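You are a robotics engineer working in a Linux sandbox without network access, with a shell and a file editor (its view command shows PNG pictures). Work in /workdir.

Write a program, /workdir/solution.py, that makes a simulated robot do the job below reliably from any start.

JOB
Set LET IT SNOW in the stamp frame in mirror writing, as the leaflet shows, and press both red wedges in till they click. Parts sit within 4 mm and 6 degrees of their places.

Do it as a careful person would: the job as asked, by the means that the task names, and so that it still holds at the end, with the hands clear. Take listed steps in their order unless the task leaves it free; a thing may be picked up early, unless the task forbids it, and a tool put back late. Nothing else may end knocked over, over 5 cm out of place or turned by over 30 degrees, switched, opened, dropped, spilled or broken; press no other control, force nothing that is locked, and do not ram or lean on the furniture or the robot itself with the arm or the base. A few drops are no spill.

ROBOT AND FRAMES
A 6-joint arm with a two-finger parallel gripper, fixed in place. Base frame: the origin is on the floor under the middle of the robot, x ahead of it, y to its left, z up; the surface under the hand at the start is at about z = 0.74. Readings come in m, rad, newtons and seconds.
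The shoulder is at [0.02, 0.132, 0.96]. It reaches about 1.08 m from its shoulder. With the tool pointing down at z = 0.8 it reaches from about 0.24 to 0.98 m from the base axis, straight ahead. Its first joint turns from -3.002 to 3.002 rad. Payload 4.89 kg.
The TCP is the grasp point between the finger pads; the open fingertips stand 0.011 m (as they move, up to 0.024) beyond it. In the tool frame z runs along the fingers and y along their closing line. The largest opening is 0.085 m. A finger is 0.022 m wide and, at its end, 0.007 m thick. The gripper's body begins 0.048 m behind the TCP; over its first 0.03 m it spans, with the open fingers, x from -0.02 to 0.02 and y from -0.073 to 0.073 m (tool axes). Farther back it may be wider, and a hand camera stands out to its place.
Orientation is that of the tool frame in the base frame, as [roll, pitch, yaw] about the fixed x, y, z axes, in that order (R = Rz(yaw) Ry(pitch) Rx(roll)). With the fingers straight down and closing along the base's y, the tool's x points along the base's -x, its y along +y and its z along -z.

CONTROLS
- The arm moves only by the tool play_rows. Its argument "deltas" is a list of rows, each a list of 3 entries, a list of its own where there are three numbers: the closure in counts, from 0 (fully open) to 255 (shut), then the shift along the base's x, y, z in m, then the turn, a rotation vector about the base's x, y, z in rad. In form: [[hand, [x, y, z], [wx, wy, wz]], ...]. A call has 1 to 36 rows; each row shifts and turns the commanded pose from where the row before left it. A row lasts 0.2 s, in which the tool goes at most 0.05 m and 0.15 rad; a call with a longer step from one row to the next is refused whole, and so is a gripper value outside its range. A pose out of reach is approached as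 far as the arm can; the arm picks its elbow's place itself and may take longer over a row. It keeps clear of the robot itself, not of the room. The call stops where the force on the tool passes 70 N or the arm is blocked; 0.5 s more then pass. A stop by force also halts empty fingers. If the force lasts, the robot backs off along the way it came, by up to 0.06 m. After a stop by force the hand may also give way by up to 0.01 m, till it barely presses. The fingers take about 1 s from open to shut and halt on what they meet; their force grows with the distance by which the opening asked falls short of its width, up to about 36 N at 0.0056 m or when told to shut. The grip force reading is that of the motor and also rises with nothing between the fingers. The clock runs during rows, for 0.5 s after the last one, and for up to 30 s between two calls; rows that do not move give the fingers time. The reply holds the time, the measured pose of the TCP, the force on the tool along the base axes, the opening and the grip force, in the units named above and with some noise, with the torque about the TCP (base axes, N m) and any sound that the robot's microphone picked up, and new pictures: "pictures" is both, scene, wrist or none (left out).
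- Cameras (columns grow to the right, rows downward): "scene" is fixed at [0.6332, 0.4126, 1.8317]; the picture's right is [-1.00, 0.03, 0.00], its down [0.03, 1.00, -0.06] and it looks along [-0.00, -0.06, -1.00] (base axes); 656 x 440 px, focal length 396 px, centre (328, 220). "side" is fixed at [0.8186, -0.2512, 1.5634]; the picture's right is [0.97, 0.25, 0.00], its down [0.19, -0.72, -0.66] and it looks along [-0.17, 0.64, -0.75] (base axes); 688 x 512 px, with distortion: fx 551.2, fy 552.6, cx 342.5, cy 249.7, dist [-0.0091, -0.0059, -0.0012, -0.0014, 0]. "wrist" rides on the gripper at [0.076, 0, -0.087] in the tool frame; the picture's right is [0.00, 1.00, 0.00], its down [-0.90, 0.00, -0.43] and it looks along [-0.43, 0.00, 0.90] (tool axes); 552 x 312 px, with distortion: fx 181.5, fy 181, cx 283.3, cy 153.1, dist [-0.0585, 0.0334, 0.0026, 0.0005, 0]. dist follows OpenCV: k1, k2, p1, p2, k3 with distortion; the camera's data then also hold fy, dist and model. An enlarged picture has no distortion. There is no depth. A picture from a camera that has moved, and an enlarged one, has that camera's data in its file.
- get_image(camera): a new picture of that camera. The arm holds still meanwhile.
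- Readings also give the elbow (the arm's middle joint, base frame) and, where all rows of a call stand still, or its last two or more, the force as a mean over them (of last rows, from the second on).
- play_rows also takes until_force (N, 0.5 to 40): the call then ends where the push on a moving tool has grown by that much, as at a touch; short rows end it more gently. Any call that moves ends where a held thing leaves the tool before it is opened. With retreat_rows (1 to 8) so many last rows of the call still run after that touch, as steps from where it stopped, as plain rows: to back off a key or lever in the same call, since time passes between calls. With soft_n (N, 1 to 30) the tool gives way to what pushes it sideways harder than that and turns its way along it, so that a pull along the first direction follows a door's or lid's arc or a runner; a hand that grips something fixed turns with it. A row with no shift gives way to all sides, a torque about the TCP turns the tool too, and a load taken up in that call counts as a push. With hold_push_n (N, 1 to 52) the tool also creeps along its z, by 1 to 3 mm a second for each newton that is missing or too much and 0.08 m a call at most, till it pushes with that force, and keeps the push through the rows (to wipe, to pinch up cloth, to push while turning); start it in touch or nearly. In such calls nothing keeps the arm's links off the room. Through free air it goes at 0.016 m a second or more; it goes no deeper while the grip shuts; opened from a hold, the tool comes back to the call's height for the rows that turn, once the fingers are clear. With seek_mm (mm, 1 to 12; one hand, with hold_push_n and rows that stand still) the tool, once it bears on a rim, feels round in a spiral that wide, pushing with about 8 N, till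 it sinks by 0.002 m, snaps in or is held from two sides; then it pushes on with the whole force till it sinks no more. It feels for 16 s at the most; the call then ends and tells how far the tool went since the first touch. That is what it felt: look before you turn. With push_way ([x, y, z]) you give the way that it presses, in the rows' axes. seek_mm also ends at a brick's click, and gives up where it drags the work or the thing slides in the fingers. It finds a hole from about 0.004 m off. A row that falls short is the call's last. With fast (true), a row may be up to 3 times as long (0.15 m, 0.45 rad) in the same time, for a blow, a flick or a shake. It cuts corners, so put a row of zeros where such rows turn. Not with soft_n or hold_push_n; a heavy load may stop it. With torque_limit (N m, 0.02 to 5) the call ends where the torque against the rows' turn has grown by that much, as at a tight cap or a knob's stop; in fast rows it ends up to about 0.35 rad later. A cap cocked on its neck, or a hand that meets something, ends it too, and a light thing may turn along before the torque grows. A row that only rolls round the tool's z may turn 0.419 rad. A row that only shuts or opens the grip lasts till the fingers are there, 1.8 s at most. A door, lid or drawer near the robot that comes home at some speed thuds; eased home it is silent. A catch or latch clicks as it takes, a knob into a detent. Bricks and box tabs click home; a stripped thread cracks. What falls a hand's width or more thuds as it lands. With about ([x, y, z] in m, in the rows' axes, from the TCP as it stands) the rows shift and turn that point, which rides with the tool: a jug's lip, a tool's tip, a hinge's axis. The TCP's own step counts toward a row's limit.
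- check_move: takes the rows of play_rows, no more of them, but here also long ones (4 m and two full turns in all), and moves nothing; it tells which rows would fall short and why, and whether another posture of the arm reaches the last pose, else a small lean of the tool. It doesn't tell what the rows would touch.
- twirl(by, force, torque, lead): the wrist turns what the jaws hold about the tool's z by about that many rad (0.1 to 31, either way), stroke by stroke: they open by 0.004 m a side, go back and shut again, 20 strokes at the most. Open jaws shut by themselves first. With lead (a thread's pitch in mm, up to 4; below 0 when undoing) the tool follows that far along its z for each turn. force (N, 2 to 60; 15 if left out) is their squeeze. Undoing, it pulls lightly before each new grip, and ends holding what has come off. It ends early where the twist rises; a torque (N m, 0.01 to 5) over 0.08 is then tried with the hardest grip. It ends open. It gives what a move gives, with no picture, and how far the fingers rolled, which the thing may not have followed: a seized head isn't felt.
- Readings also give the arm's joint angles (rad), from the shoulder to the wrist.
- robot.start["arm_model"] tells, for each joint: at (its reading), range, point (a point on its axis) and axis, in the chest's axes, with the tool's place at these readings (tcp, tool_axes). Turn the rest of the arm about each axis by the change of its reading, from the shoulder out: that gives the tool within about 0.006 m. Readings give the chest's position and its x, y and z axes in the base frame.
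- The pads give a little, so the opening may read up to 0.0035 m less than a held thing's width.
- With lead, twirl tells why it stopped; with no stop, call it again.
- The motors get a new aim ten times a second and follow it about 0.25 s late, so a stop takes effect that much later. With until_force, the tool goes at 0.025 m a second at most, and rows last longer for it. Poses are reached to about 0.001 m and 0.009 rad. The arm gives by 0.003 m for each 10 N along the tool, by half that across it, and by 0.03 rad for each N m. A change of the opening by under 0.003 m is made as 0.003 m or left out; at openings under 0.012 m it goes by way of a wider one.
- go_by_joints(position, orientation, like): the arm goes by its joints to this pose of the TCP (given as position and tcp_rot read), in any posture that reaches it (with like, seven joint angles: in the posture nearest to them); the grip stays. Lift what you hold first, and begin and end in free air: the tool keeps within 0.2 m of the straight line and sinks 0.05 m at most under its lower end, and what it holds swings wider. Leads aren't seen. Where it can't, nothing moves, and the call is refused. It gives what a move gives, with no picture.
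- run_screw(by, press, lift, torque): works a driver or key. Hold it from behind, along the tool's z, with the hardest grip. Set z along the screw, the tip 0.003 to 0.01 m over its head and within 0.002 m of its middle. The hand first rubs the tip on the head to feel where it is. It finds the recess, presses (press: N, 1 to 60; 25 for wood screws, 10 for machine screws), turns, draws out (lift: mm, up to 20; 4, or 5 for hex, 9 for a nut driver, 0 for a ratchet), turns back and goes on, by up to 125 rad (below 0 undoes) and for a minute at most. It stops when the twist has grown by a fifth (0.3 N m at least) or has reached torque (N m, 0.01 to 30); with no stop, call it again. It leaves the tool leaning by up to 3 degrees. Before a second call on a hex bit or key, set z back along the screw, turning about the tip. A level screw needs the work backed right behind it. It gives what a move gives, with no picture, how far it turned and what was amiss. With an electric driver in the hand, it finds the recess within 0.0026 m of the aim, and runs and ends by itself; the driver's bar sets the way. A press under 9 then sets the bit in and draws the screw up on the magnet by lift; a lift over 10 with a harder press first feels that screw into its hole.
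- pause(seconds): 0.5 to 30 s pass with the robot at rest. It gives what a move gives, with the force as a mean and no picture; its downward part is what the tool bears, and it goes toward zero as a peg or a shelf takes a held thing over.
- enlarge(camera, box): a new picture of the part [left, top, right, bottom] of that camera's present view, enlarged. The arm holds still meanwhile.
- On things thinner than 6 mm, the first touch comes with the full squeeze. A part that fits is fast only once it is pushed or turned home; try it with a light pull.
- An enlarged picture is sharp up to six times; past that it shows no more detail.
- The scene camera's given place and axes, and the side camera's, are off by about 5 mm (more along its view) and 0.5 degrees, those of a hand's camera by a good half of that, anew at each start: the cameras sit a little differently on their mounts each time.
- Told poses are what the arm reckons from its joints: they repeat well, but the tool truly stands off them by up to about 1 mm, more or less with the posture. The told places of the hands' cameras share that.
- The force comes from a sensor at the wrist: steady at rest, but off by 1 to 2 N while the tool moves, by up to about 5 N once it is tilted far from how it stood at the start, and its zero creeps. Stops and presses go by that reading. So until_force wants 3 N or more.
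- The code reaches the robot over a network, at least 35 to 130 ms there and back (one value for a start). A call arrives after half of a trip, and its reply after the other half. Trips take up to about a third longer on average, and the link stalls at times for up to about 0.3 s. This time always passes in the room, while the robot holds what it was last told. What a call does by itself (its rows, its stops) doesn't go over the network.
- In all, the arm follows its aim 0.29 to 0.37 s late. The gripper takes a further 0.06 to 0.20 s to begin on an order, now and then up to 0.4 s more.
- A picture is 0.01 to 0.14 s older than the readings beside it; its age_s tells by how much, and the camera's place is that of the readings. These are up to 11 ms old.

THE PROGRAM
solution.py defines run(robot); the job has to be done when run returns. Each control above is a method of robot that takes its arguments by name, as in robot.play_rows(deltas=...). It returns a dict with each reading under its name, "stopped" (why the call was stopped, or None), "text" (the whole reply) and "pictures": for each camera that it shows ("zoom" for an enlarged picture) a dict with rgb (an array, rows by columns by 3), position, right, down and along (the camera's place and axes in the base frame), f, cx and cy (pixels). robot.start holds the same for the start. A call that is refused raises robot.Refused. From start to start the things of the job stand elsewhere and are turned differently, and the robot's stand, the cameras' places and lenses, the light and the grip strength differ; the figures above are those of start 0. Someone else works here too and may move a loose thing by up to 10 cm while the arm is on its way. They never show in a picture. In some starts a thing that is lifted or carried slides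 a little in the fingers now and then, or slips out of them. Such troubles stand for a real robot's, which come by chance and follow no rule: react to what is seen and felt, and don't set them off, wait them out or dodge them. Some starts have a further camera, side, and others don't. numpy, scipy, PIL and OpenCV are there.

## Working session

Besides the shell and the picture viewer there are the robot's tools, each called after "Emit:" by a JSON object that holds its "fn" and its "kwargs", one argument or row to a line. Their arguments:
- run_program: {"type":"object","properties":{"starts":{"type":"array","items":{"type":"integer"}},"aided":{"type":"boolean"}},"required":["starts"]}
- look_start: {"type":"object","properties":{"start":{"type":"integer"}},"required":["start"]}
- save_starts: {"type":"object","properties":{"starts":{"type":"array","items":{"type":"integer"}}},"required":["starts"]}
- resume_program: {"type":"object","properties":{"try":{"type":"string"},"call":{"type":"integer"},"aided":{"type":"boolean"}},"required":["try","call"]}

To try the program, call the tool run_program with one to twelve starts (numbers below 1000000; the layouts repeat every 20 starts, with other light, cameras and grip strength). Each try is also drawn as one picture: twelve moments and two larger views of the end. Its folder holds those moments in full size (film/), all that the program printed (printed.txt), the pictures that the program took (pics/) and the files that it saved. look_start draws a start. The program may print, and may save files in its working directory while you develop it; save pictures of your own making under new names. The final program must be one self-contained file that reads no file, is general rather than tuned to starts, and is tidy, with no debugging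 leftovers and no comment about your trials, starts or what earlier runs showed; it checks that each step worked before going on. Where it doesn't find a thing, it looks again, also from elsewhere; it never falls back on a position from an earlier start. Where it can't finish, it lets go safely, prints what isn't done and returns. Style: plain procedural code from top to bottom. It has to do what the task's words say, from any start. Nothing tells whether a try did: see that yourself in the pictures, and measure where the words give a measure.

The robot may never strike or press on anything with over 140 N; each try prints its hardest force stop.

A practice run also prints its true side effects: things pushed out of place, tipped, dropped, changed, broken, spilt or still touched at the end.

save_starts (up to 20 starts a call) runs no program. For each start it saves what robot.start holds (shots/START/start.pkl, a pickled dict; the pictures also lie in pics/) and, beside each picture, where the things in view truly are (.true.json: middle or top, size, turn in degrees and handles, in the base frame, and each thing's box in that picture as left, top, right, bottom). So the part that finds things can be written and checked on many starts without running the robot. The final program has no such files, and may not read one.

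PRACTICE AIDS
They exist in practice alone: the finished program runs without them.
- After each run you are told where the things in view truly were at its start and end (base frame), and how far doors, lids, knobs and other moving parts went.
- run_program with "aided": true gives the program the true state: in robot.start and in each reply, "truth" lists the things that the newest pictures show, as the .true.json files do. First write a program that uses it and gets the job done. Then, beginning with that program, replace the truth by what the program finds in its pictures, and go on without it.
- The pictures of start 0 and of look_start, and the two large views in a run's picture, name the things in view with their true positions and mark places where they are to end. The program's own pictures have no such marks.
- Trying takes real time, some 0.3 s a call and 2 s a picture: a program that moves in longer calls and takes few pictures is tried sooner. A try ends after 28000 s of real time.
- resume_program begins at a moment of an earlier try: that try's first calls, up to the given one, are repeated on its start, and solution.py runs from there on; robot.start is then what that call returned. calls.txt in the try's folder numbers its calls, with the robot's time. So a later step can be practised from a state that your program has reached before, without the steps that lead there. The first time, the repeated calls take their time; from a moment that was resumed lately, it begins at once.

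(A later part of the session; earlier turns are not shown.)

Emit:
{"fn": "run_program", "kwargs": {
  "starts": [6,7,11],
  "aided": true
}}

```text
start 6: the program ran to its end; ended at 162 s after 101 calls; force stops 0; side effects: none; picture: runs/037_start6/film.png
truly, at the start (base frame, m): stamp frame middle [0.638, 0.502, 0.749], turned -49.0 degrees; letter l stamp middle [0.523, 0.586, 0.754], turned 166.0 degrees; letter e stamp middle [0.843, 0.232, 0.759], turned 169.0 degrees; letter t stamp middle [0.375, 0.643, 0.759], turned 131.0 degrees; blank spacer middle [0.705, 0.251, 0.757], turned 58.0 degrees; letter i stamp middle [0.744, 0.318, 0.759], turned -54.0 degrees; letter t stamp middle [0.31, 0.678, 0.759], turned -48.0 degrees; snowflake stamp middle [0.445, 0.612, 0.759], turned -123.0 degrees; letter s stamp middle [0.784, 0.221, 0.759], turned -46.0 degrees; letter n stamp middle [0.368, 0.566, 0.759], turned -23.0 degrees; letter o stamp middle [0.736, 0.368, 0.759], turned -41.0 degrees; letter w stamp middle [0.371, 0.743, 0.759], turned 72.0 degrees; snowflake stamp middle [0.689, 0.338, 0.759], turned 161.0 degrees; spacing bar middle [0.453, 0.748, 0.752], turned -45.0 degrees; spacing bar middle [0.85, 0.351, 0.752], turned -45.0 degrees; locking wedge middle [0.55, 0.681, 0.753], turned 97.0 degrees
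truly, at the end (base frame, m): stamp frame middle [0.638, 0.502, 0.749], turned -49.0 degrees; letter l stamp middle [0.523, 0.586, 0.754], turned 166.0 degrees; letter e stamp middle [0.843, 0.232, 0.759], turned 169.0 degrees; letter t stamp middle [0.375, 0.643, 0.759], turned 131.0 degrees; blank spacer middle [0.705, 0.251, 0.757], turned 58.0 degrees; letter i stamp middle [0.744, 0.318, 0.759], turned -54.0 degrees; letter t stamp middle [0.31, 0.678, 0.759], turned -48.0 degrees; snowflake stamp middle [0.445, 0.612, 0.759], turned -123.0 degrees; letter s stamp middle [0.784, 0.221, 0.759], turned -46.0 degrees; letter n stamp middle [0.368, 0.566, 0.759], turned -23.0 degrees; letter o stamp middle [0.736, 0.368, 0.759], turned -41.0 degrees; letter w stamp middle [0.371, 0.743, 0.759], turned 72.0 degrees; snowflake stamp middle [0.689, 0.338, 0.759], turned 161.0 degrees; spacing bar middle [0.576, 0.449, 0.749], turned 134.0 degrees; spacing bar middle [0.85, 0.351, 0.752], turned -45.0 degrees; locking wedge middle [0.55, 0.681, 0.753], turned 97.0 degrees
Not done: the L is not in its place; the E is not in its place; the T is not in its place; the blank is not in its place; the I is not in its place; the T is not in its place; the bar is not in its place; the snowflake is not in its place; the S is not in its place; the N is not in its place; the O is not in its place; the W is not in its place; the snowflake is not in its place; the bar is not in its place; the wedge is not in its place; the wedge is not in its place; a wedge has not clicked; a wedge has not clicked.

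start 7: the program ran to its end; ended at 318 s after 202 calls; force stops 0; side effects: none; picture: runs/037_start7/film.png
truly, at the start (base frame, m): stamp frame middle [0.663, 0.349, 0.749], turned -45.0 degrees; letter l stamp middle [0.391, 0.466, 0.759], turned -7.0 degrees; letter e stamp middle [0.75, 0.17, 0.759], turned -178.0 degrees; letter t stamp middle [0.431, 0.549, 0.759], turned -73.0 degrees; blank spacer middle [0.815, 0.164, 0.757], turned 129.0 degrees; letter i stamp middle [0.903, 0.192, 0.759], turned 103.0 degrees; letter t stamp middle [0.37, 0.55, 0.759], turned 34.0 degrees; snowflake stamp middle [0.513, 0.492, 0.759], turned -143.0 degrees; letter s stamp middle [0.813, 0.08, 0.759], turned 137.0 degrees; letter n stamp middle [0.557, 0.469, 0.759], turned 98.0 degrees; letter o stamp middle [0.736, 0.257, 0.754], turned 140.0 degrees; letter w stamp middle [0.645, 0.498, 0.754], turned 80.0 degrees; snowflake stamp middle [0.855, 0.028, 0.759], turned 61.0 degrees; spacing bar middle [0.479, 0.616, 0.752], turned -39.0 degrees; spacing bar middle [0.931, 0.23, 0.752], turned 144.0 degrees; locking wedge middle [0.592, 0.557, 0.753], turned 35.0 degrees
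truly, at the end (base frame, m): stamp frame middle [0.681, 0.373, 0.749], turned -46.0 degrees; letter l stamp middle [0.39, 0.484, 0.759], turned -7.0 degrees; letter e stamp middle [0.75, 0.17, 0.759], turned -178.0 degrees; letter t stamp middle [0.43, 0.567, 0.759], turned -72.0 degrees; blank spacer middle [0.815, 0.164, 0.757], turned 129.0 degrees; letter i stamp middle [0.903, 0.192, 0.759], turned 103.0 degrees; letter t stamp middle [0.369, 0.568, 0.759], turned 34.0 degrees; snowflake stamp middle [0.511, 0.512, 0.759], turned -143.0 degrees; letter s stamp middle [0.813, 0.08, 0.759], turned 137.0 degrees; letter n stamp middle [0.556, 0.489, 0.759], turned 99.0 degrees; letter o stamp middle [0.736, 0.257, 0.754], turned 140.0 degrees; letter w stamp middle [0.645, 0.498, 0.754], turned 80.0 degrees; snowflake stamp middle [0.855, 0.028, 0.759], turned 61.0 degrees; spacing bar middle [0.619, 0.314, 0.749], turned -46.0 degrees; spacing bar middle [0.931, 0.23, 0.752], turned 144.0 degrees; locking wedge middle [0.59, 0.578, 0.753], turned 36.0 degrees
Setback: the bar slipped out of the fingers.
Not done: the L is not in its place; the E is not in its place; the T is not in its place; the blank is not in its place; the I is not in its place; the T is not in its place; the bar is not in its place; the snowflake is not in its place; the S is not in its place; the N is not in its place; the O is not in its place; the W is not in its place; the snowflake is not in its place; the bar is not in its place; the wedge is not in its place; the wedge is not in its place; a wedge has not clicked; a wedge has not clicked.

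start 11: the program ran to its end; ended at 452 s after 263 calls; force stops 0; side effects: none; picture: runs/037_start11/film.png
truly, at the start (base frame, m): stamp frame middle [0.597, -0.217, 0.749], turned -92.0 degrees; letter l stamp middle [0.528, 0.047, 0.759], turned 1.0 degrees; letter e stamp middle [0.618, -0.573, 0.759], turned -33.0 degrees; letter t stamp middle [0.672, -0.082, 0.754], turned 87.0 degrees; blank spacer middle [0.505, -0.478, 0.757], turned -11.0 degrees; letter i stamp middle [0.647, -0.451, 0.759], turned 100.0 degrees; letter t stamp middle [0.577, 0.061, 0.759], turned -153.0 degrees; snowflake stamp middle [0.646, -0.011, 0.759], turned 4.0 degrees; letter s stamp middle [0.594, -0.442, 0.759], turned 105.0 degrees; letter n stamp middle [0.517, 0.147, 0.759], turned 49.0 degrees; letter o stamp middle [0.676, -0.337, 0.754], turned -135.0 degrees; letter w stamp middle [0.535, 0.004, 0.759], turned -91.0 degrees; snowflake stamp middle [0.576, -0.394, 0.759], turned 56.0 degrees; spacing bar middle [0.693, 0.084, 0.752], turned -90.0 degrees; spacing bar middle [0.699, -0.503, 0.752], turned -90.0 degrees; locking wedge middle [0.7, -0.021, 0.753], turned -141.0 degrees
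truly, at the end (base frame, m): stamp frame middle [0.597, -0.217, 0.749], turned -92.0 degrees; letter l stamp middle [0.528, 0.047, 0.759], turned 1.0 degrees; letter e stamp middle [0.618, -0.573, 0.759], turned -33.0 degrees; letter t stamp middle [0.672, -0.082, 0.754], turned 87.0 degrees; blank spacer middle [0.505, -0.478, 0.757], turned -11.0 degrees; letter i stamp middle [0.647, -0.451, 0.759], turned 100.0 degrees; letter t stamp middle [0.577, 0.061, 0.759], turned -153.0 degrees; snowflake stamp middle [0.646, -0.011, 0.759], turned 4.0 degrees; letter s stamp middle [0.594, -0.442, 0.759], turned 105.0 degrees; letter n stamp middle [0.517, 0.147, 0.759], turned 49.0 degrees; letter o stamp middle [0.676, -0.337, 0.754], turned -135.0 degrees; letter w stamp middle [0.535, 0.004, 0.759], turned -91.0 degrees; snowflake stamp middle [0.576, -0.394, 0.759], turned 56.0 degrees; spacing bar middle [0.517, -0.214, 0.749], turned -90.0 degrees; spacing bar middle [0.699, -0.503, 0.752], turned -90.0 degrees; locking wedge middle [0.7, -0.021, 0.753], turned -141.0 degrees
Not done: the L is not in its place; the E is not in its place; the T is not in its place; the blank is not in its place; the I is not in its place; the T is not in its place; the bar is not in its place; the snowflake is not in its place; the S is not in its place; the N is not in its place; the O is not in its place; the W is not in its place; the snowflake is not in its place; the bar is not in its place; the wedge is not in its place; the wedge is not in its place; a wedge has not clicked; a wedge has not clicked.
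```

```bash
cd /workdir && for s in 6 7 11; do grep -E "SEEN|TIP|!!|blocked|Error|purpose|ODD|calib n" runs/037_start$s/trace.txt | cut -c1-130 | head -36; echo; done
```

```text
  43.6 calib n 6 median 0.14 max 1.43 [ 1.7 -2.3  8.7 -0.3  3.4  4.9  0.   3.1 -2.5]
  43.6 calib n 6 median 0.13 max 1.45 [ 0.  -0.1 -0.1 -0.5 -0.3  0.8 -0.   0.  -0.9]
  43.6 calib n 6 median 0.14 max 1.51 [-0.  -0.  -0.  -0.  -0.   0.1  0.  -0.  -0.2]
  99.1 SEEN 0 0.97 tilt 0 thinks 0
 128.3 SEEN 1 0.95 tilt 90 thinks 90
 128.3   (on purpose towards the head)

  44.6 calib n 6 median 0.12 max 0.82 [ 1.6  1.1 -0.3  3.2  0.9 -4.7 -0.2  1.4  5.2]
  44.6 calib n 6 median 0.12 max 0.80 [-0.  -0.  -0.  -0.2  0.1 -0.1 -0.  -0.   0.1]
  44.6 calib n 6 median 0.12 max 0.83 [-0.   0.   0.   0.1  0.   0.1  0.   0.  -0.1]
  98.4 SEEN 0 0.97 tilt 0 thinks 0
 110.9 !! play Setback the bar slipped out of the fingers #31
 189.8 SEEN 0 0.95 tilt 90 thinks 90
 189.8 TIP from 90 (1.0666666666666667, '[0.0 0.0 26.1 | 90.0 0.0 180.0]', '[469.1 316.7 753.4 | -44.0 0.0 0.0]')
 219.6 SEEN 1 0.96 tilt 0 thinks 0
 247.0 SEEN 2 0.96 tilt 90 thinks 90
 247.0 TIP from 90 (3.3777777777777778, '[40.0 0.0 29.1 | -90.0 0.0 -180.0]', '[469.1 316.7 753.4 | 44.0 0.0 0.0]')
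 278.4 SEEN 3 0.97 tilt 0 thinks 0
 305.5 SEEN 4 0.98 tilt 90 thinks 90

  40.1 calib n 6 median 0.13 max 1.08 [-1.2  1.7 -1.1  4.9 -1.2  0.5 -1.2 -1.3  0.1]
  40.1 calib n 6 median 0.14 max 0.82 [ 0.2 -0.1 -0.  -0.3 -0.6  0.1  0.   0.  -0.6]
  40.1 calib n 6 median 0.13 max 0.79 [ 0.  -0.  -0.  -0.1 -0.1 -0.2  0.   0.   0.1]
 106.8 SEEN 0 0.96 tilt 0 thinks 0
 133.8 SEEN 1 0.96 tilt 180 thinks 180
 133.8 TIP from 180 (2.666666666666667, '[40.0 0.0 24.6 | 0.0 0.0 -180.0]', '[435.7 -216.3 753.4 | 134.0 0.0 -30.0]')
 168.6 SEEN 2 0.95 tilt 180 thinks 180
 168.6 TIP from 180 (1.0666666666666667, '[0.0 -0.0 24.6 | 0.0 0.0 -180.0]', '[435.7 -216.3 753.4 | 134.0 0.0 -30.0]')
 200.9 SEEN 3 0.89 tilt 180 thinks 180
 200.9 TIP from 180 (1.0666666666666667, '[0.0 0.0 24.6 | 0.0 0.0 -180.0]', '[435.7 -216.3 753.4 | 134.0 0.0 -30.0]')
 232.8 SEEN 4 0.93 tilt 180 thinks 180
 232.8 TIP from 180 (1.0666666666666667, '[0.0 0.0 24.6 | 0.0 0.0 -180.0]', '[435.7 -216.3 753.4 | 134.0 0.0 -30.0]')
 264.3 SEEN 5 0.87 tilt 180 thinks 180
 264.3 TIP from 180 (1.0666666666666667, '[0.0 0.0 24.6 | 0.0 0.0 -180.0]', '[435.7 -216.3 753.4 | 134.0 0.0 -30.0]')
 295.7 SEEN 6 0.88 tilt 180 thinks 180
 295.7 TIP from 180 (1.0666666666666667, '[-0.0 -0.0 24.6 | 0.0 0.0 -180.0]', '[435.7 -216.3 753.4 | 134.0 0.0 -30.0]')
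 327.9 SEEN 7 0.93 tilt 180 thinks 180
 327.9 TIP from 180 (1.0666666666666667, '[-0.0 0.0 24.6 | 0.0 0.0 -180.0]', '[435.7 -216.3 753.4 | 134.0 0.0 -30.0]')
 359.8 SEEN 8 0.98 tilt 90 thinks 90
 359.8 TIP from 90 (1.0666666666666667, '[0.0 0.0 26.1 | -90.0 -0.0 -180.0]', '[435.7 -216.3 753.4 | 44.0 0.0 -30.0]')
 390.6 SEEN 9 0.98 tilt 0 thinks 0
 418.5 SEEN 10 0.96 tilt 90 thinks 90
```

```bash
cd /workdir && ls && wc -l src/*.py && cat build.py ed.py dbg.py
```

```text
build.py
data
dbg.py
dev.py
drop.py
e1.py
e2.py
e3.py
e4.py
e5.py
e6.py
e7.py
e8.py
e9.py
ed.py
explib.py
mont.py
mount1.pkl
o1.txt
o2.txt
pics
pre6.py
runs
shots
show.py
solution.py
src
src_v1
src_v2
start0
t1.py
t10.py
t11.py
t12.py
t13.py
t14.py
t15.py
t16.py
t2.py
t3.py
t4.py
t5.py
t6.py
t7.py
t8.py
t9.py
trace.txt
v1.py
v2.py
v3.py
v4.py
v5.py
x1.py
x2.py
x3.py
x4.py
x5.py
  200 src/a_models.py
  171 src/b_fit.py
  209 src/c_find.py
   74 src/d_stray.py
  144 src/e_arm.py
   48 src/f_look.py
  264 src/g_bench.py
  229 src/h_grasp.py
  136 src/i_set.py
   82 src/z_run.py
 1557 total
import glob,sys
files=sorted(glob.glob('/workdir/src/[a-y]_*.py'))
if len(sys.argv)>1 and sys.argv[1]=='final': files+=['/workdir/src/z_run.py']
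else: files+=sys.argv[1:]
open('/workdir/solution.py','w').write(''.join(open(f).read() for f in files))
def sub(f,a,b):
    f='/workdir/'+f; s=open(f).read(); assert s.count(a)==1,(f,a,s.count(a)); open(f,'w').write(s.replace(a,b))
def put(f,start,end,new):
    f='/workdir/'+f; s=open(f).read(); assert s.count(start)==1,(f,start,s.count(start)); a=s.index(start); b=s.index(end,a+1) if end else len(s)
    open(f,'w').write(s[:a]+new+s[b:])


# ======== development only ========
import warnings; warnings.simplefilter("ignore",UserWarning)
import time, functools, pickle, traceback
np.set_printoptions(precision=1,suppress=True,linewidth=200)
_G=SimpleNamespace(arm=None,bench=None,f=open("trace.txt","w"),views=[],truth=None)
def _log(*a): print("%6.1f"%(_G.arm.reply["clock"] if _G.arm else 0),*a,file=_G.f,flush=True)
def _p(T): return "[%.1f %.1f %.1f | %.1f %.1f %.1f]"%(*T[:3,3]/MM,*Rotation.from_matrix(T[:3,:3]).as_euler("xyz",degrees=True))
def _wrap(name,after=None,before=None):
    f=globals()[name]
    @functools.wraps(f)
    def g(*a,**k):
        if a and hasattr(a[0],"robot"): _G.arm=a[0]
        if len(a)>1 and hasattr(a[1],"seats"): _G.bench=a[1]
        b=before(*a,**k) if before else None
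        try: r=f(*a,**k)
        except Exception as e:
            if not getattr(e,"_seen",0): _log("!!",name,type(e).__name__,e,"#%d"%getattr(_G,"n",0)); e._seen=1; _G.sb=getattr(_G,"sb",0)+1; pickle.dump((_G.bench,{k:v for k,v in vars(_G.arm).items() if k not in("robot","reply")}),open("state%d.pkl"%_G.sb,"wb"))
            raise
        if after: after(r,b,*a,**k)
        return r
    globals()[name]=g
def _true(where):
    T=_G.truth or []
    if not T: return ""
    t=min(T,key=lambda t:np.linalg.norm(np.array(t["centre"])-where[:3,3]))
    return "vs %s d=%s yaw %.1f"%(t["name"],(where[:3,3]-t["centre"])/MM,(heading(where[:3,0])/DEG-t["yaw"]+90)%180-90)
_en=enlarged
def enlarged(arm,camera,corners):
    r=arm.robot.enlarge(camera=camera,box=[int(round(v)) for v in corners]); _G.truth=r.get("truth") or _G.truth; _G.n=getattr(_G,"n",0)+1; _G.pic=r["pictures"]["zoom"]
    return r["pictures"]["zoom"]
_rf=refine
def refine(views,shape,where,freedoms,blockers=()):
    r=_rf(views,shape,where,freedoms,blockers); _G.score=r[1]; _G.last=(views[0].pose,shape,r[0]); return r
def _keep(tag,shape,where):
    _G.views.append((tag,_G.n,{k:(cv2.imencode(".jpg",v[...,::-1],[1,96])[1] if k=="rgb" else v) for k,v in _G.pic.items()},_G.last[0],[k for k in("STAMP","BLANK","BAR","WEDGE","FRAME") if globals()[k] is shape][0],where,_G.arm.tool,_G.arm.reply["grip_width"],_G.arm.table_colour,getattr(_G.bench,"frame",None),[s.filled for s in _G.bench.seats]))
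    return "#%d"%_G.n
_wrap("sight_frame",lambda r,b,arm,bench:_log("sight",_p(bench.frame),arm.table_colour,_true(bench.frame)))
_wrap("touch_floor",lambda r,b,arm,bench:_log("floor",bench.frame[2,3]/MM))
_ls=least_squares
def least_squares(*a,**k):
    r=_ls(*a,**k); _log("calib n",len(r.fun)//12,"median %.2f max %.2f"%(np.median(np.abs(r.fun))/MM,np.abs(r.fun).max()/MM),r.x/MM); return r
_wrap("calibrate",lambda r,b,arm,bench:_log("calibrated",_p(bench.frame),_p(arm.mount),_true(bench.frame)))
_wrap("survey",lambda r,b,arm,bench,*a,**k:_log("survey",*["%s:%.2f"%(p.name[:3],p.score) for p in bench.parts],"trays",len(bench.trays),"leaflet",len(bench.leaflet),"stage",bench.stage/MM))
_wrap("fill",None,lambda arm,bench,seat:_log("== fill",seat.name,_p(seat.home)))
_wrap("next_plan",lambda r,b,bench,part,seat:_log(" NO PLAN",_p(part.pose)) if r is None else _log(" plan %.1fs"%(time.process_time()-b),"grip",_p(r.grip),"cost %.1f w %.0f room %.1f wrist %.1f"%(r.cost,r.width/MM,room(bench,part,r.tool,r.width+PICK_PLAY)/MM,wrist_angle(r.tool)),"seat" if in_frame(bench,r.target[:3,3]) else "STAGE"),lambda *a:time.process_time())
_wrap("inspect",lambda r,b,arm,bench,part:_log(" inspect",_keep("inspect",part.shape,part.pose),part.name,"%.2f"%_G.best.score,_p(part.pose),"moved",(part.pose-b)[:3,3]/MM,_true(part.pose)),lambda arm,bench,part:part.pose)
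_wrap("pick",lambda r,b,arm,*a:_log(" picked w %.1f"%(arm.reply["grip_width"]/MM),arm.reply["wrist_force"]))
_wrap("check_load",lambda r,b,arm,bench:_log(" load",_keep("load",arm.held.shape,arm.tool@arm.held.grip),"%.2f"%_G.score if r else "BAD","d",(arm.held.grip-b)[:3,3]/MM,rotvec_between(b,arm.held.grip)/DEG,_true(arm.tool@arm.held.grip)),lambda arm,bench:arm.held.grip)
_wrap("check_frame",lambda r,b,arm,bench:_log(" frame",_keep("frame",FRAME,bench.frame),"%.2f"%_G.score,"d",_p(inverse(b)@bench.frame)),lambda arm,bench:bench.frame)
def _feel(r,b,arm,goal,*a,**k):
    F=_G.bench.frame; R=F[:3,:3].T
    _log("  feel",r,"short",R@(goal-arm.tool)[:3,3]/MM,"F",R@arm.reply["wrist_force"],"held "+_p(inverse(F)@arm.tool@arm.held.grip) if arm.held else "tips %s"%(carry(inverse(F)@arm.tool,Z*fingertip(0))/MM))
_wrap("feel",_feel)
_jd=judged
def judged(*a):
    r=_jd(*a); _G.part=r; return r
_bf=best_fit
def best_fit(*a):
    r=_bf(*a); _G.best=r; return r
def _seat(r,b,arm,bench,seat):
    tag=_keep("seat",seat.shape,_G.part.pose); t="%s %s %.2f/%.2f"%(seat.name,tag,_G.score,_G.part.score)
    if getattr(_G,"rev",None) is not None and r: _G.rev.append("%s%s:%.2f"%(seat.name[:2],tag,_G.part.score))
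    else: _log(" seat",t,r,_G.part.name,_p(inverse(bench.frame@seat.home)@_G.part.pose),_true(_G.part.pose))
_wrap("see_seat",_seat)
def _rev0(*a): _G.rev=[]
def _rev(r,*a): _log("review",*_G.rev,"AMISS" if r else "",[s.name for s in r]); _G.rev=None
_wrap("review",_rev,_rev0)
def _stray(r,b,views,guess,floor,known,random):
    _G.strays=getattr(_G,"strays",0)+1
    pickle.dump(([dict(vars(v),rgb=v.rgb.astype(np.float16)) for v in views],guess.family,guess.pose,floor,known,r.pose,_G.truth,_G.bench.frame),open("stray%d.pkl"%_G.strays,"wb"))
    _log(" STRAY%d %.1fs"%(_G.strays,time.process_time()-b),guess.family,r.name,"%.2f"%r.score,_p(r.pose),_true(r.pose))
_wrap("find_stray",_stray,lambda *a:time.process_time())
_wrap("take"); _wrap("do_job"); _wrap("press_wedge")
def _play(r,b,arm,*a,**k):
    x={k:v for k,v in arm.reply.items() if "sound" in k or "hear" in k}
    if x or (not r and "as much as was asked" not in str(arm.reply["stopped"])): _log("  play",r,x,arm.reply["stopped"],arm.reply["position"] if not r else "")
_wrap("play",_play)
_wrap("move")
def _scene(r,b,arm,*a):
    _G.scenes=getattr(_G,"scenes",0)+1
    pickle.dump((cv2.imencode(".jpg",np.uint8(np.clip(r.rgb[...,::-1]*100,0,255)),[1,97,cv2.IMWRITE_JPEG_SAMPLING_FACTOR,cv2.IMWRITE_JPEG_SAMPLING_FACTOR_444])[1],r.pose,r.f,r.centre,getattr(_G.bench,"frame",None)),open("scene%d.pkl"%_G.scenes,"wb"))
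_wrap("scene_view",_scene)
_wrap("overview")
_run=run
def run(robot):
    try: _run(robot)
    except Exception: _log(traceback.format_exc()); print("CRASH")
    pickle.dump(_G.views,open("views.pkl","wb"))
```

```bash
cd /workdir && cat src/a_models.py src/b_fit.py
```

```text
"""Sets LET IT SNOW in the stamp frame in mirror writing and presses both wedges home.

Poses are 4 x 4 matrices in the base frame, in metres.  The origin of a part is the middle of its
body; the origin of the frame is the middle of its floor, with the red marks on the -y side.
"""
from functools import cache
from itertools import product
from types import SimpleNamespace

import cv2
import numpy as np
from scipy.optimize import least_squares
from scipy.spatial.transform import Rotation

MM = 0.001
DEG = np.pi / 180
X, Y, Z = np.eye(3)


# ---------------------------------------------------------------- geometry

def pose(position=(0, 0, 0), rotvec=(0, 0, 0)):
    matrix = np.eye(4)
    matrix[:3, :3] = Rotation.from_rotvec(rotvec).as_matrix()
    matrix[:3, 3] = position
    return matrix


def inverse(matrix):
    return np.linalg.inv(matrix)


def carry(matrix, points):
    return np.asarray(points) @ matrix[:3, :3].T + matrix[:3, 3]


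def shifted(matrix, shift):
    return pose(shift) @ matrix


def turned(matrix, rotvec, pivot=None):
    """The pose turned about the base's axes, round its own origin or round a pivot."""
    pivot = matrix[:3, 3] if pivot is None else pivot
    return pose(pivot, rotvec) @ pose(-pivot) @ matrix


def rotvec_between(start, end):
    return Rotation.from_matrix(end[:3, :3] @ start[:3, :3].T).as_rotvec()


def apart(first, second):
    """The level distance between two poses."""
    return np.linalg.norm(first[:2, 3] - second[:2, 3])


def heading(vector):
    return np.arctan2(vector[1], vector[0])


def level(angle):
    return np.array([np.cos(angle), np.sin(angle), 0.0])


def wrap(angle):
    return (angle + np.pi) % (2 * np.pi) - np.pi


def unit(vector):
    return vector / np.maximum(np.linalg.norm(vector, axis=-1, keepdims=True), 1e-12)


def solid(rings, middle=(0, 0, 0)):
    """A convex body through level rectangles, each given as (z, half x, half y) in mm."""
    signs = np.array([[1, 1], [-1, 1], [-1, -1], [1, -1]])
    corners = np.array([[[*(sign * ring[1:]), ring[0]] for sign in signs] for ring in np.array(rings, float)])
    corners = (corners + middle) * MM
    bands = [[unit(np.cross(low[(k + 1) % 4] - low[k], high[k] - low[k])) for k in range(4)]
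             for low, high in zip(corners, corners[1:])]
    faces = [[-Z] * 4] + bands + [[Z] * 4]
    edges = [(ring[k], ring[(k + 1) % 4], faces[i][k], faces[i + 1][k])
             for i, ring in enumerate(corners) for k in range(4)]
    edges += [(corners[i][k], corners[i + 1][k], band[k - 1], band[k])
              for i, band in enumerate(bands) for k in range(4)]
    normals = np.array([-Z, Z] + [normal for band in bands for normal in band])
    corners = corners.reshape(-1, 3)
    return SimpleNamespace(corners=corners, edges=edges, normals=normals, offsets=(corners @ normals.T).max(0))


def box(x, y, z):
    """A box over three (low, high) ranges in mm."""
    half = np.ptp(x) / 2, np.ptp(y) / 2
    return solid([(z[0], *half), (z[1], *half)], (np.mean(x), np.mean(y), 0))


def outline(half_x, half_y, z, middle=(0, 0)):
    """The four edges of a level rectangle in mm that is seen from above."""
    return [(a, b, Z, Z) for a, b, _, _ in solid([(z, half_x, half_y), (z + 1, half_x, half_y)], (*middle, 0)).edges[:4]]


def model(solids, edges, spacing):
    """Points spread along the edges, with the solids that may hide them."""
    rows = []
    for a, b, first, second in edges:
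        length = np.linalg.norm(b - a)
        count = int(round(length / spacing))
        rows += [(a + (b - a) * (k + 0.5) / count, (b - a) / count * 0.35, first, second) for k in range(count)]
    points, spans, first, second = np.array(rows).transpose(1, 0, 2)
    return SimpleNamespace(solids=solids, points=points, spans=spans, first=first, second=second)


def solids_model(solids, spacing):
    return model(solids, [edge for body in solids for edge in body.edges], spacing)


def part_model(rings, spacing=4 * MM):
    shape = solids_model([solid(rings)], spacing)
    shape.half = shape.solids[0].corners.max(0)
    return shape


def thing(shape, where):
    return SimpleNamespace(shape=shape, pose=where)


def extent(shape, where):
    """Half the size of a part along the axes in which its pose is given."""
    return np.abs(where[:3, :3]) @ shape.half


def lowest(things):
    return min(carry(one.pose, one.shape.points)[:, 2].min() for one in things)


def gap(things, others):
    """About how far the things are from the others; below zero where they overlap."""
    least = 1.0
    for pair in product(things, others):
        for one, other in (pair, pair[::-1]):
            points = carry(inverse(other.pose) @ one.pose, one.shape.points)
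            least = min([least] + [(points @ body.normals.T - body.offsets).max(1).min() for body in other.shape.solids])
    return least


# ---------------------------------------------------------------- the things of the job

TABLE = 0.74
WORK_RADIUS = 0.55
FLOOR = 6 * MM
WALL = 12 * MM
INSIDE_X, INSIDE_Y = 73.2 * MM, 57 * MM
POCKET_X = 36 * MM
TRAY_FLOOR, TRAY_RIM = 4.8 * MM, 12 * MM
RELIEF = 2.5 * MM

STAMP = part_model([(-12.5, 10.5, 13.5), (-11, 12, 15), (11.9, 12, 15), (12.5, 11.4, 14.4)])
BLANK = part_model([(-12, 10.5, 13.5), (-10.5, 12, 15), (11.4, 12, 15), (12, 11.4, 14.4)])
BAR = part_model([(-7.5, 71.3, 7.8), (-5.5, 72.5, 9), (7, 72.5, 9), (7.5, 72, 8.5)], 6 * MM)
WEDGE = part_model([(-12, 15.5, 5.4), (-4, 18, 8), (11, 18, 8), (12, 17, 7)], 3 * MM)

WALLS = [box((-85, 85), (57, 69), (0, 12)), box((-85, 85), (-69, -57), (0, 12)),
         box((-85, -73.2), (-69, 69), (0, 12)), box((73.2, 85), (-69, 69), (0, 12))]
RIBS = [box((x - 2.5, x + 2.5), (-57, -51), (0, 12)) for x in (-57, -15, 15, 57)]
FRAME = model(WALLS + RIBS, outline(85, 69, 11.7) + outline(73.2, 57, 11.7) + outline(73.2, 57, 0) + outline(85, 69, 0)
              + outline(12, 3, 12.2, (-36, -63)) + outline(12, 3, 12.2, (36, -63)), 6 * MM)

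# Colours relative to the table's, as logarithms of red / green, green / blue and brightness, with their spreads.
WOOD = (0.14, 0.18, 0.1), (0.05, 0.06, 0.4)
BARE = (0, 0, 0), (0.04, 0.04, 0.4)
GREY = (0.03, -0.02, 0.0), (0.035, 0.04, 0.3)
BROWN = (0.31, 0.24, -0.6), (0.08, 0.08, 0.4)
RED = (1.0, 0.07, -0.5), (0.35, 0.15, 0.7)
BLACK = (0.02, -0.03, -0.7), (0.06, 0.06, 0.2)
TIMBER = (0.24, 0.34, -0.1), (0.06, 0.06, 0.5)
PAPER_SPREAD = (0.012, 0.016, 0.07)


def snowflake():
    arms = [level((90 + 60 * k) * DEG) for k in range(6)]
    twigs = [[5.6 * arm, 5.6 * arm + 3.3 * level(heading(arm) + side * 45 * DEG)] for arm in arms for side in (1, -1)]
    return [np.array(line)[:, :2] for line in [[0 * arm, 8.7 * arm] for arm in arms] + twigs]


HALF_S = np.array([(0, 0), (3.5, 1.2), (5.6, 4.5), (3.5, 7.8), (0, 9), (-4.5, 7)])

# The mirrored signs on the stamps: the width of the stroke and its lines, in mm.
SIGNS = {
    "L": (4, [[(5, 9), (5, -9), (-5.5, -9)]]),
    "E": (4, [[(-5, 9), (5, 9), (5, -9), (-5, -9)], [(5, 0), (-3, 0)]]),
    "T": (4, [[(-6, 9), (6, 9)], [(0, 9), (0, -9)]]),
    "I": (4, [[(0, 9), (0, -9)]]),
    "S": (4, [HALF_S, -HALF_S]),
    "N": (4, [[(-6, 9), (-6, -9), (6, 9), (6, -9)]]),
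    "O": (4, [[level(angle)[:2] * (6.5, 9) for angle in np.linspace(0, 2 * np.pi, 25)]]),
    "W": (3.2, [[(-8.2, 9.5), (-4.3, -8.5), (0, 3.7), (4.3, -8.5), (8.2, 9.5)]]),
    "snowflake": (1.8, snowflake()),
}
ONE_WAY_UP = ("L", "E", "T", "W")

# The rows as seen from above with the red marks nearest, from left to right.
ROWS = [["T", "I", "blank", "T", "E", "L"], ["snowflake", "W", "O", "N", "S", "snowflake"]]


# ---------------------------------------------------------------- pictures

def make_view(picture, camera_pose, table_colour=1.0):
    """A picture without distortion, with its camera's pose and with colours relative to the table's."""
    rgb = (cv2.GaussianBlur(picture["rgb"].astype(np.float32), (0, 0), 0.7) + 10) / table_colour
    return SimpleNamespace(rgb=rgb, pose=camera_pose, f=picture["f"], hand=[],
                           centre=np.array([picture["cx"], picture["cy"]]), size=np.array(rgb.shape[1::-1]))


def told_pose(picture):
    matrix = pose(picture["position"])
    axes = np.column_stack([picture["right"], picture["down"], picture["along"]])
    matrix[:3, :3] = Rotation.from_matrix(axes).as_matrix()
    return matrix


def project(view, points):
    local = (np.asarray(points) - view.pose[:3, 3]) @ view.pose[:3, :3]
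    return view.centre + view.f * local[..., :2] / np.maximum(local[..., 2:], 0.01)


def onto_plane(view, pixels, height):
    flat = (np.asarray(pixels, float) - view.centre) / view.f
    rays = np.concatenate([flat, np.ones_like(flat[..., :1])], -1) @ view.pose[:3, :3].T
    return view.pose[:3, 3] + rays * (height - view.pose[2, 3]) / np.minimum(rays[..., 2:], -0.2)


def in_picture(view, pixels, border=0):
    return ((pixels >= border) & (pixels < view.size - border)).all(-1)


def sample(image, pixels):
    """The image's values at a two-dimensional grid of pixels."""
    return cv2.remap(image, (pixels - 0.5).astype(np.float32), None, cv2.INTER_LINEAR, borderMode=cv2.BORDER_REPLICATE)


def rectified(view, plane, half, cell):
    """What the view shows of a plane round its origin; rows follow the plane's y and columns its x."""
    x, y = ((np.arange(count) - (count - 1) / 2) * cell for count in np.rint(2 * np.asarray(half) / cell).astype(int))
    return sample(view.rgb, project(view, carry(plane, np.dstack([*np.meshgrid(x, y), np.zeros((len(y), len(x)))]))))


def pixel_size(view, point):
    return max((point - view.pose[:3, 3]) @ view.pose[:3, 2], 0.01) / view.f


def hidden(view, points, things, margin):
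    """Which points the things hide from the camera, when grown by the margin."""
    result = np.zeros(len(points), bool)
    for one in things:
        local = carry(inverse(one.pose), np.vstack([view.pose[:3, 3], points]))
        for body in one.shape.solids:
            room = body.offsets + margin - local[1:] @ body.normals.T
            rate = (local[0] - local[1:]) @ body.normals.T
            rate[np.abs(rate) < 1e-9] = 1e-9
            enter = np.where(rate < 0, room / rate, 0).max(1)
            leave = np.where(rate > 0, room / rate, 1).min(1)
            result |= np.maximum(enter, 0) < np.minimum(leave, 1)
    return result


# ---------------------------------------------------------------- fitting a shape to the edges in a picture

CONTRASTS = np.float32([[1 / 3, 1 / 3, 1 / 3], [1.5, -1.5, 0], [0, 1.5, -1.5]]).T
STEP = 0.5


def edge_profiles(view, shape, where, reach, blockers):
    """For each visible edge point: its pixel, the way across the edge, and the contrast along that way."""
    points = carry(where, shape.points)
    sight = unit(view.pose[:3, 3] - points) @ where[:3, :3]
    first, second = (sight * shape.first).sum(1) > 0.03, (sight * shape.second).sum(1) > 0.03
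    pixels = project(view, points)
    spans = project(view, points + shape.spans @ where[:3, :3].T) - pixels
    keep = (first | second) & in_picture(view, pixels, 3) & (np.linalg.norm(spans, axis=1) > 0.4)
    keep &= ~hidden(view, points, [thing(shape, where)], -0.4 * MM) & ~hidden(view, points, [*view.hand, *blockers], 0.5 * MM)
    if keep.sum() < 8:
        return None
    pixels, spans = pixels[keep], spans[keep]
    across = unit(spans[:, ::-1] * [1, -1])
    half = int((reach / pixel_size(view, where[:3, 3]) + 2) / STEP)
    offsets = np.arange(-half - 1, half + 2) * STEP
    line = pixels[:, None] + across[:, None] * offsets[:, None]
    rgb = np.mean([sample(view.rgb, line + spans[:, None] * along) for along in np.linspace(-1, 1, 5)], 0)
    around = cv2.GaussianBlur(rgb, (0, 1), 6 / STEP, borderType=cv2.BORDER_REPLICATE)[:, 1:-1]
    slope = np.linalg.norm((rgb[:, 2:] - rgb[:, :-2]) / around @ CONTRASTS, axis=2) / (2 * STEP)
    return SimpleNamespace(view=view, points=shape.points[keep], pixels=pixels, across=across, half=half,
                           slope=slope, rim=(first != second)[keep])


def edge_offsets(edges, spread):
    """The offset in pixels of the likeliest edge at each point, and how clear it is (0 to 1)."""
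    slope = edges.slope
    peaks = (slope[:, 1:-1] >= slope[:, :-2]) & (slope[:, 1:-1] > slope[:, 2:])
    offsets = np.arange(1 - edges.half, edges.half) * STEP
    clear = slope[:, 1:-1] ** 2 / (slope[:, 1:-1] ** 2 + 0.02 ** 2)
    best = (peaks * clear * slope[:, 1:-1] ** 0.3 * np.exp(-0.5 * (offsets / spread) ** 2)).argmax(1)
    rows = np.arange(len(slope))
    before, at, after = slope[rows, best], slope[rows, best + 1], slope[rows, best + 2]
    fine = np.clip(0.5 * (before - after) / np.minimum(before - 2 * at + after, -1e-9), -0.5, 0.5)
    return offsets[best] + fine * STEP, (clear * peaks)[rows, best]


def displaced(where, twist):
    return shifted(turned(where, twist[3:]), twist[:3])


def edge_rates(edges, where, freedoms):
    """How many pixels each edge point moves across its edge for each freedom."""
    moved = [project(edges.view, carry(displaced(where, 0.01 * twist), edges.points)) for twist in freedoms]
    return np.stack([((pixels - edges.pixels) * edges.across).sum(1) * 100 for pixels in moved], 1)


def shift_freedom(vector):
    return np.r_[vector, 0, 0, 0]


def turn_freedom(rotvec):
    return np.r_[0, 0, 0, rotvec]


def search(view, shape, where, freedoms, counts, blockers=()):
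    """The best pose on a grid that reaches as far as each freedom's length to both sides."""
    freedoms = np.array(freedoms)
    radius = np.linalg.norm(shape.points, axis=1).max()
    reach = np.linalg.norm(np.linalg.norm(freedoms * [1, 1, 1, radius, radius, radius], axis=1))
    edges = edge_profiles(view, shape, where, 1.3 * reach, blockers)
    if edges is None:
        return where
    rates = edge_rates(edges, where, freedoms) / STEP
    blur = max(1.0, 0.7 * max(np.abs(rates[:, k]).mean() / (counts[k] // 2) for k in range(len(counts))))
    contrast = (edges.slope / (edges.slope + 0.05)).astype(np.float32)
    contrast = cv2.GaussianBlur(contrast, (0, 1), blur) - cv2.GaussianBlur(contrast, (0, 1), 4 * blur + 6)
    grid = np.array(list(product(*[np.linspace(-1, 1, count) for count in counts])), np.float32)
    index = np.clip(np.rint(grid @ rates.T.astype(np.float32)).astype(int) + edges.half, 0, 2 * edges.half)
    scores = contrast[np.arange(len(rates)), index].sum(1)
    return displaced(where, grid[scores.argmax()] @ freedoms)


def refine(views, shape, where, freedoms, blockers=()):
    """The pose drawn onto the nearest edges, and the share of the shape's rim that lies on one."""
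    freedoms = np.array(freedoms)
    for tolerance in np.array([1.0, 0.7, 0.5, 0.35, 0.35]) * MM:
        rates, misses, weights, rim = [], [], [], []
        for view in views:
            edges = edge_profiles(view, shape, where, 3 * tolerance, blockers)
            if edges is not None:
                size = pixel_size(view, where[:3, 3])
                spread = max(tolerance / size, 1.0)
                offsets, clear = edge_offsets(edges, spread)
                rates.append(edge_rates(edges, where, freedoms) / spread)
                misses.append(offsets / spread)
                weights.append(clear / (1 + (offsets / spread) ** 4))
                rim.append(edges.rim | ~edges.rim.any())
        if not rates:
            return where, 0.0
        rates, misses, weights, rim = (np.concatenate(part) for part in (rates, misses, weights, rim))
        normal = rates.T @ (rates * weights[:, None]) + 0.5 * np.eye(len(freedoms))
        where = displaced(where, np.linalg.solve(normal, rates.T @ (weights * misses)) @ freedoms)
    return where, float(weights[rim].mean())


FREE = [shift_freedom(axis * 2 * MM) for axis in (X, Y, Z)] + [turn_freedom(axis * 3 * DEG) for axis in (X, Y, Z)]


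def resting(slide, spin, rise=0.0):
    """The freedoms of a thing that lies on something."""
    freedoms = [shift_freedom(X * slide), shift_freedom(Y * slide), turn_freedom(Z * spin)]
    return freedoms + [shift_freedom(Z * rise)] if rise else freedoms
```

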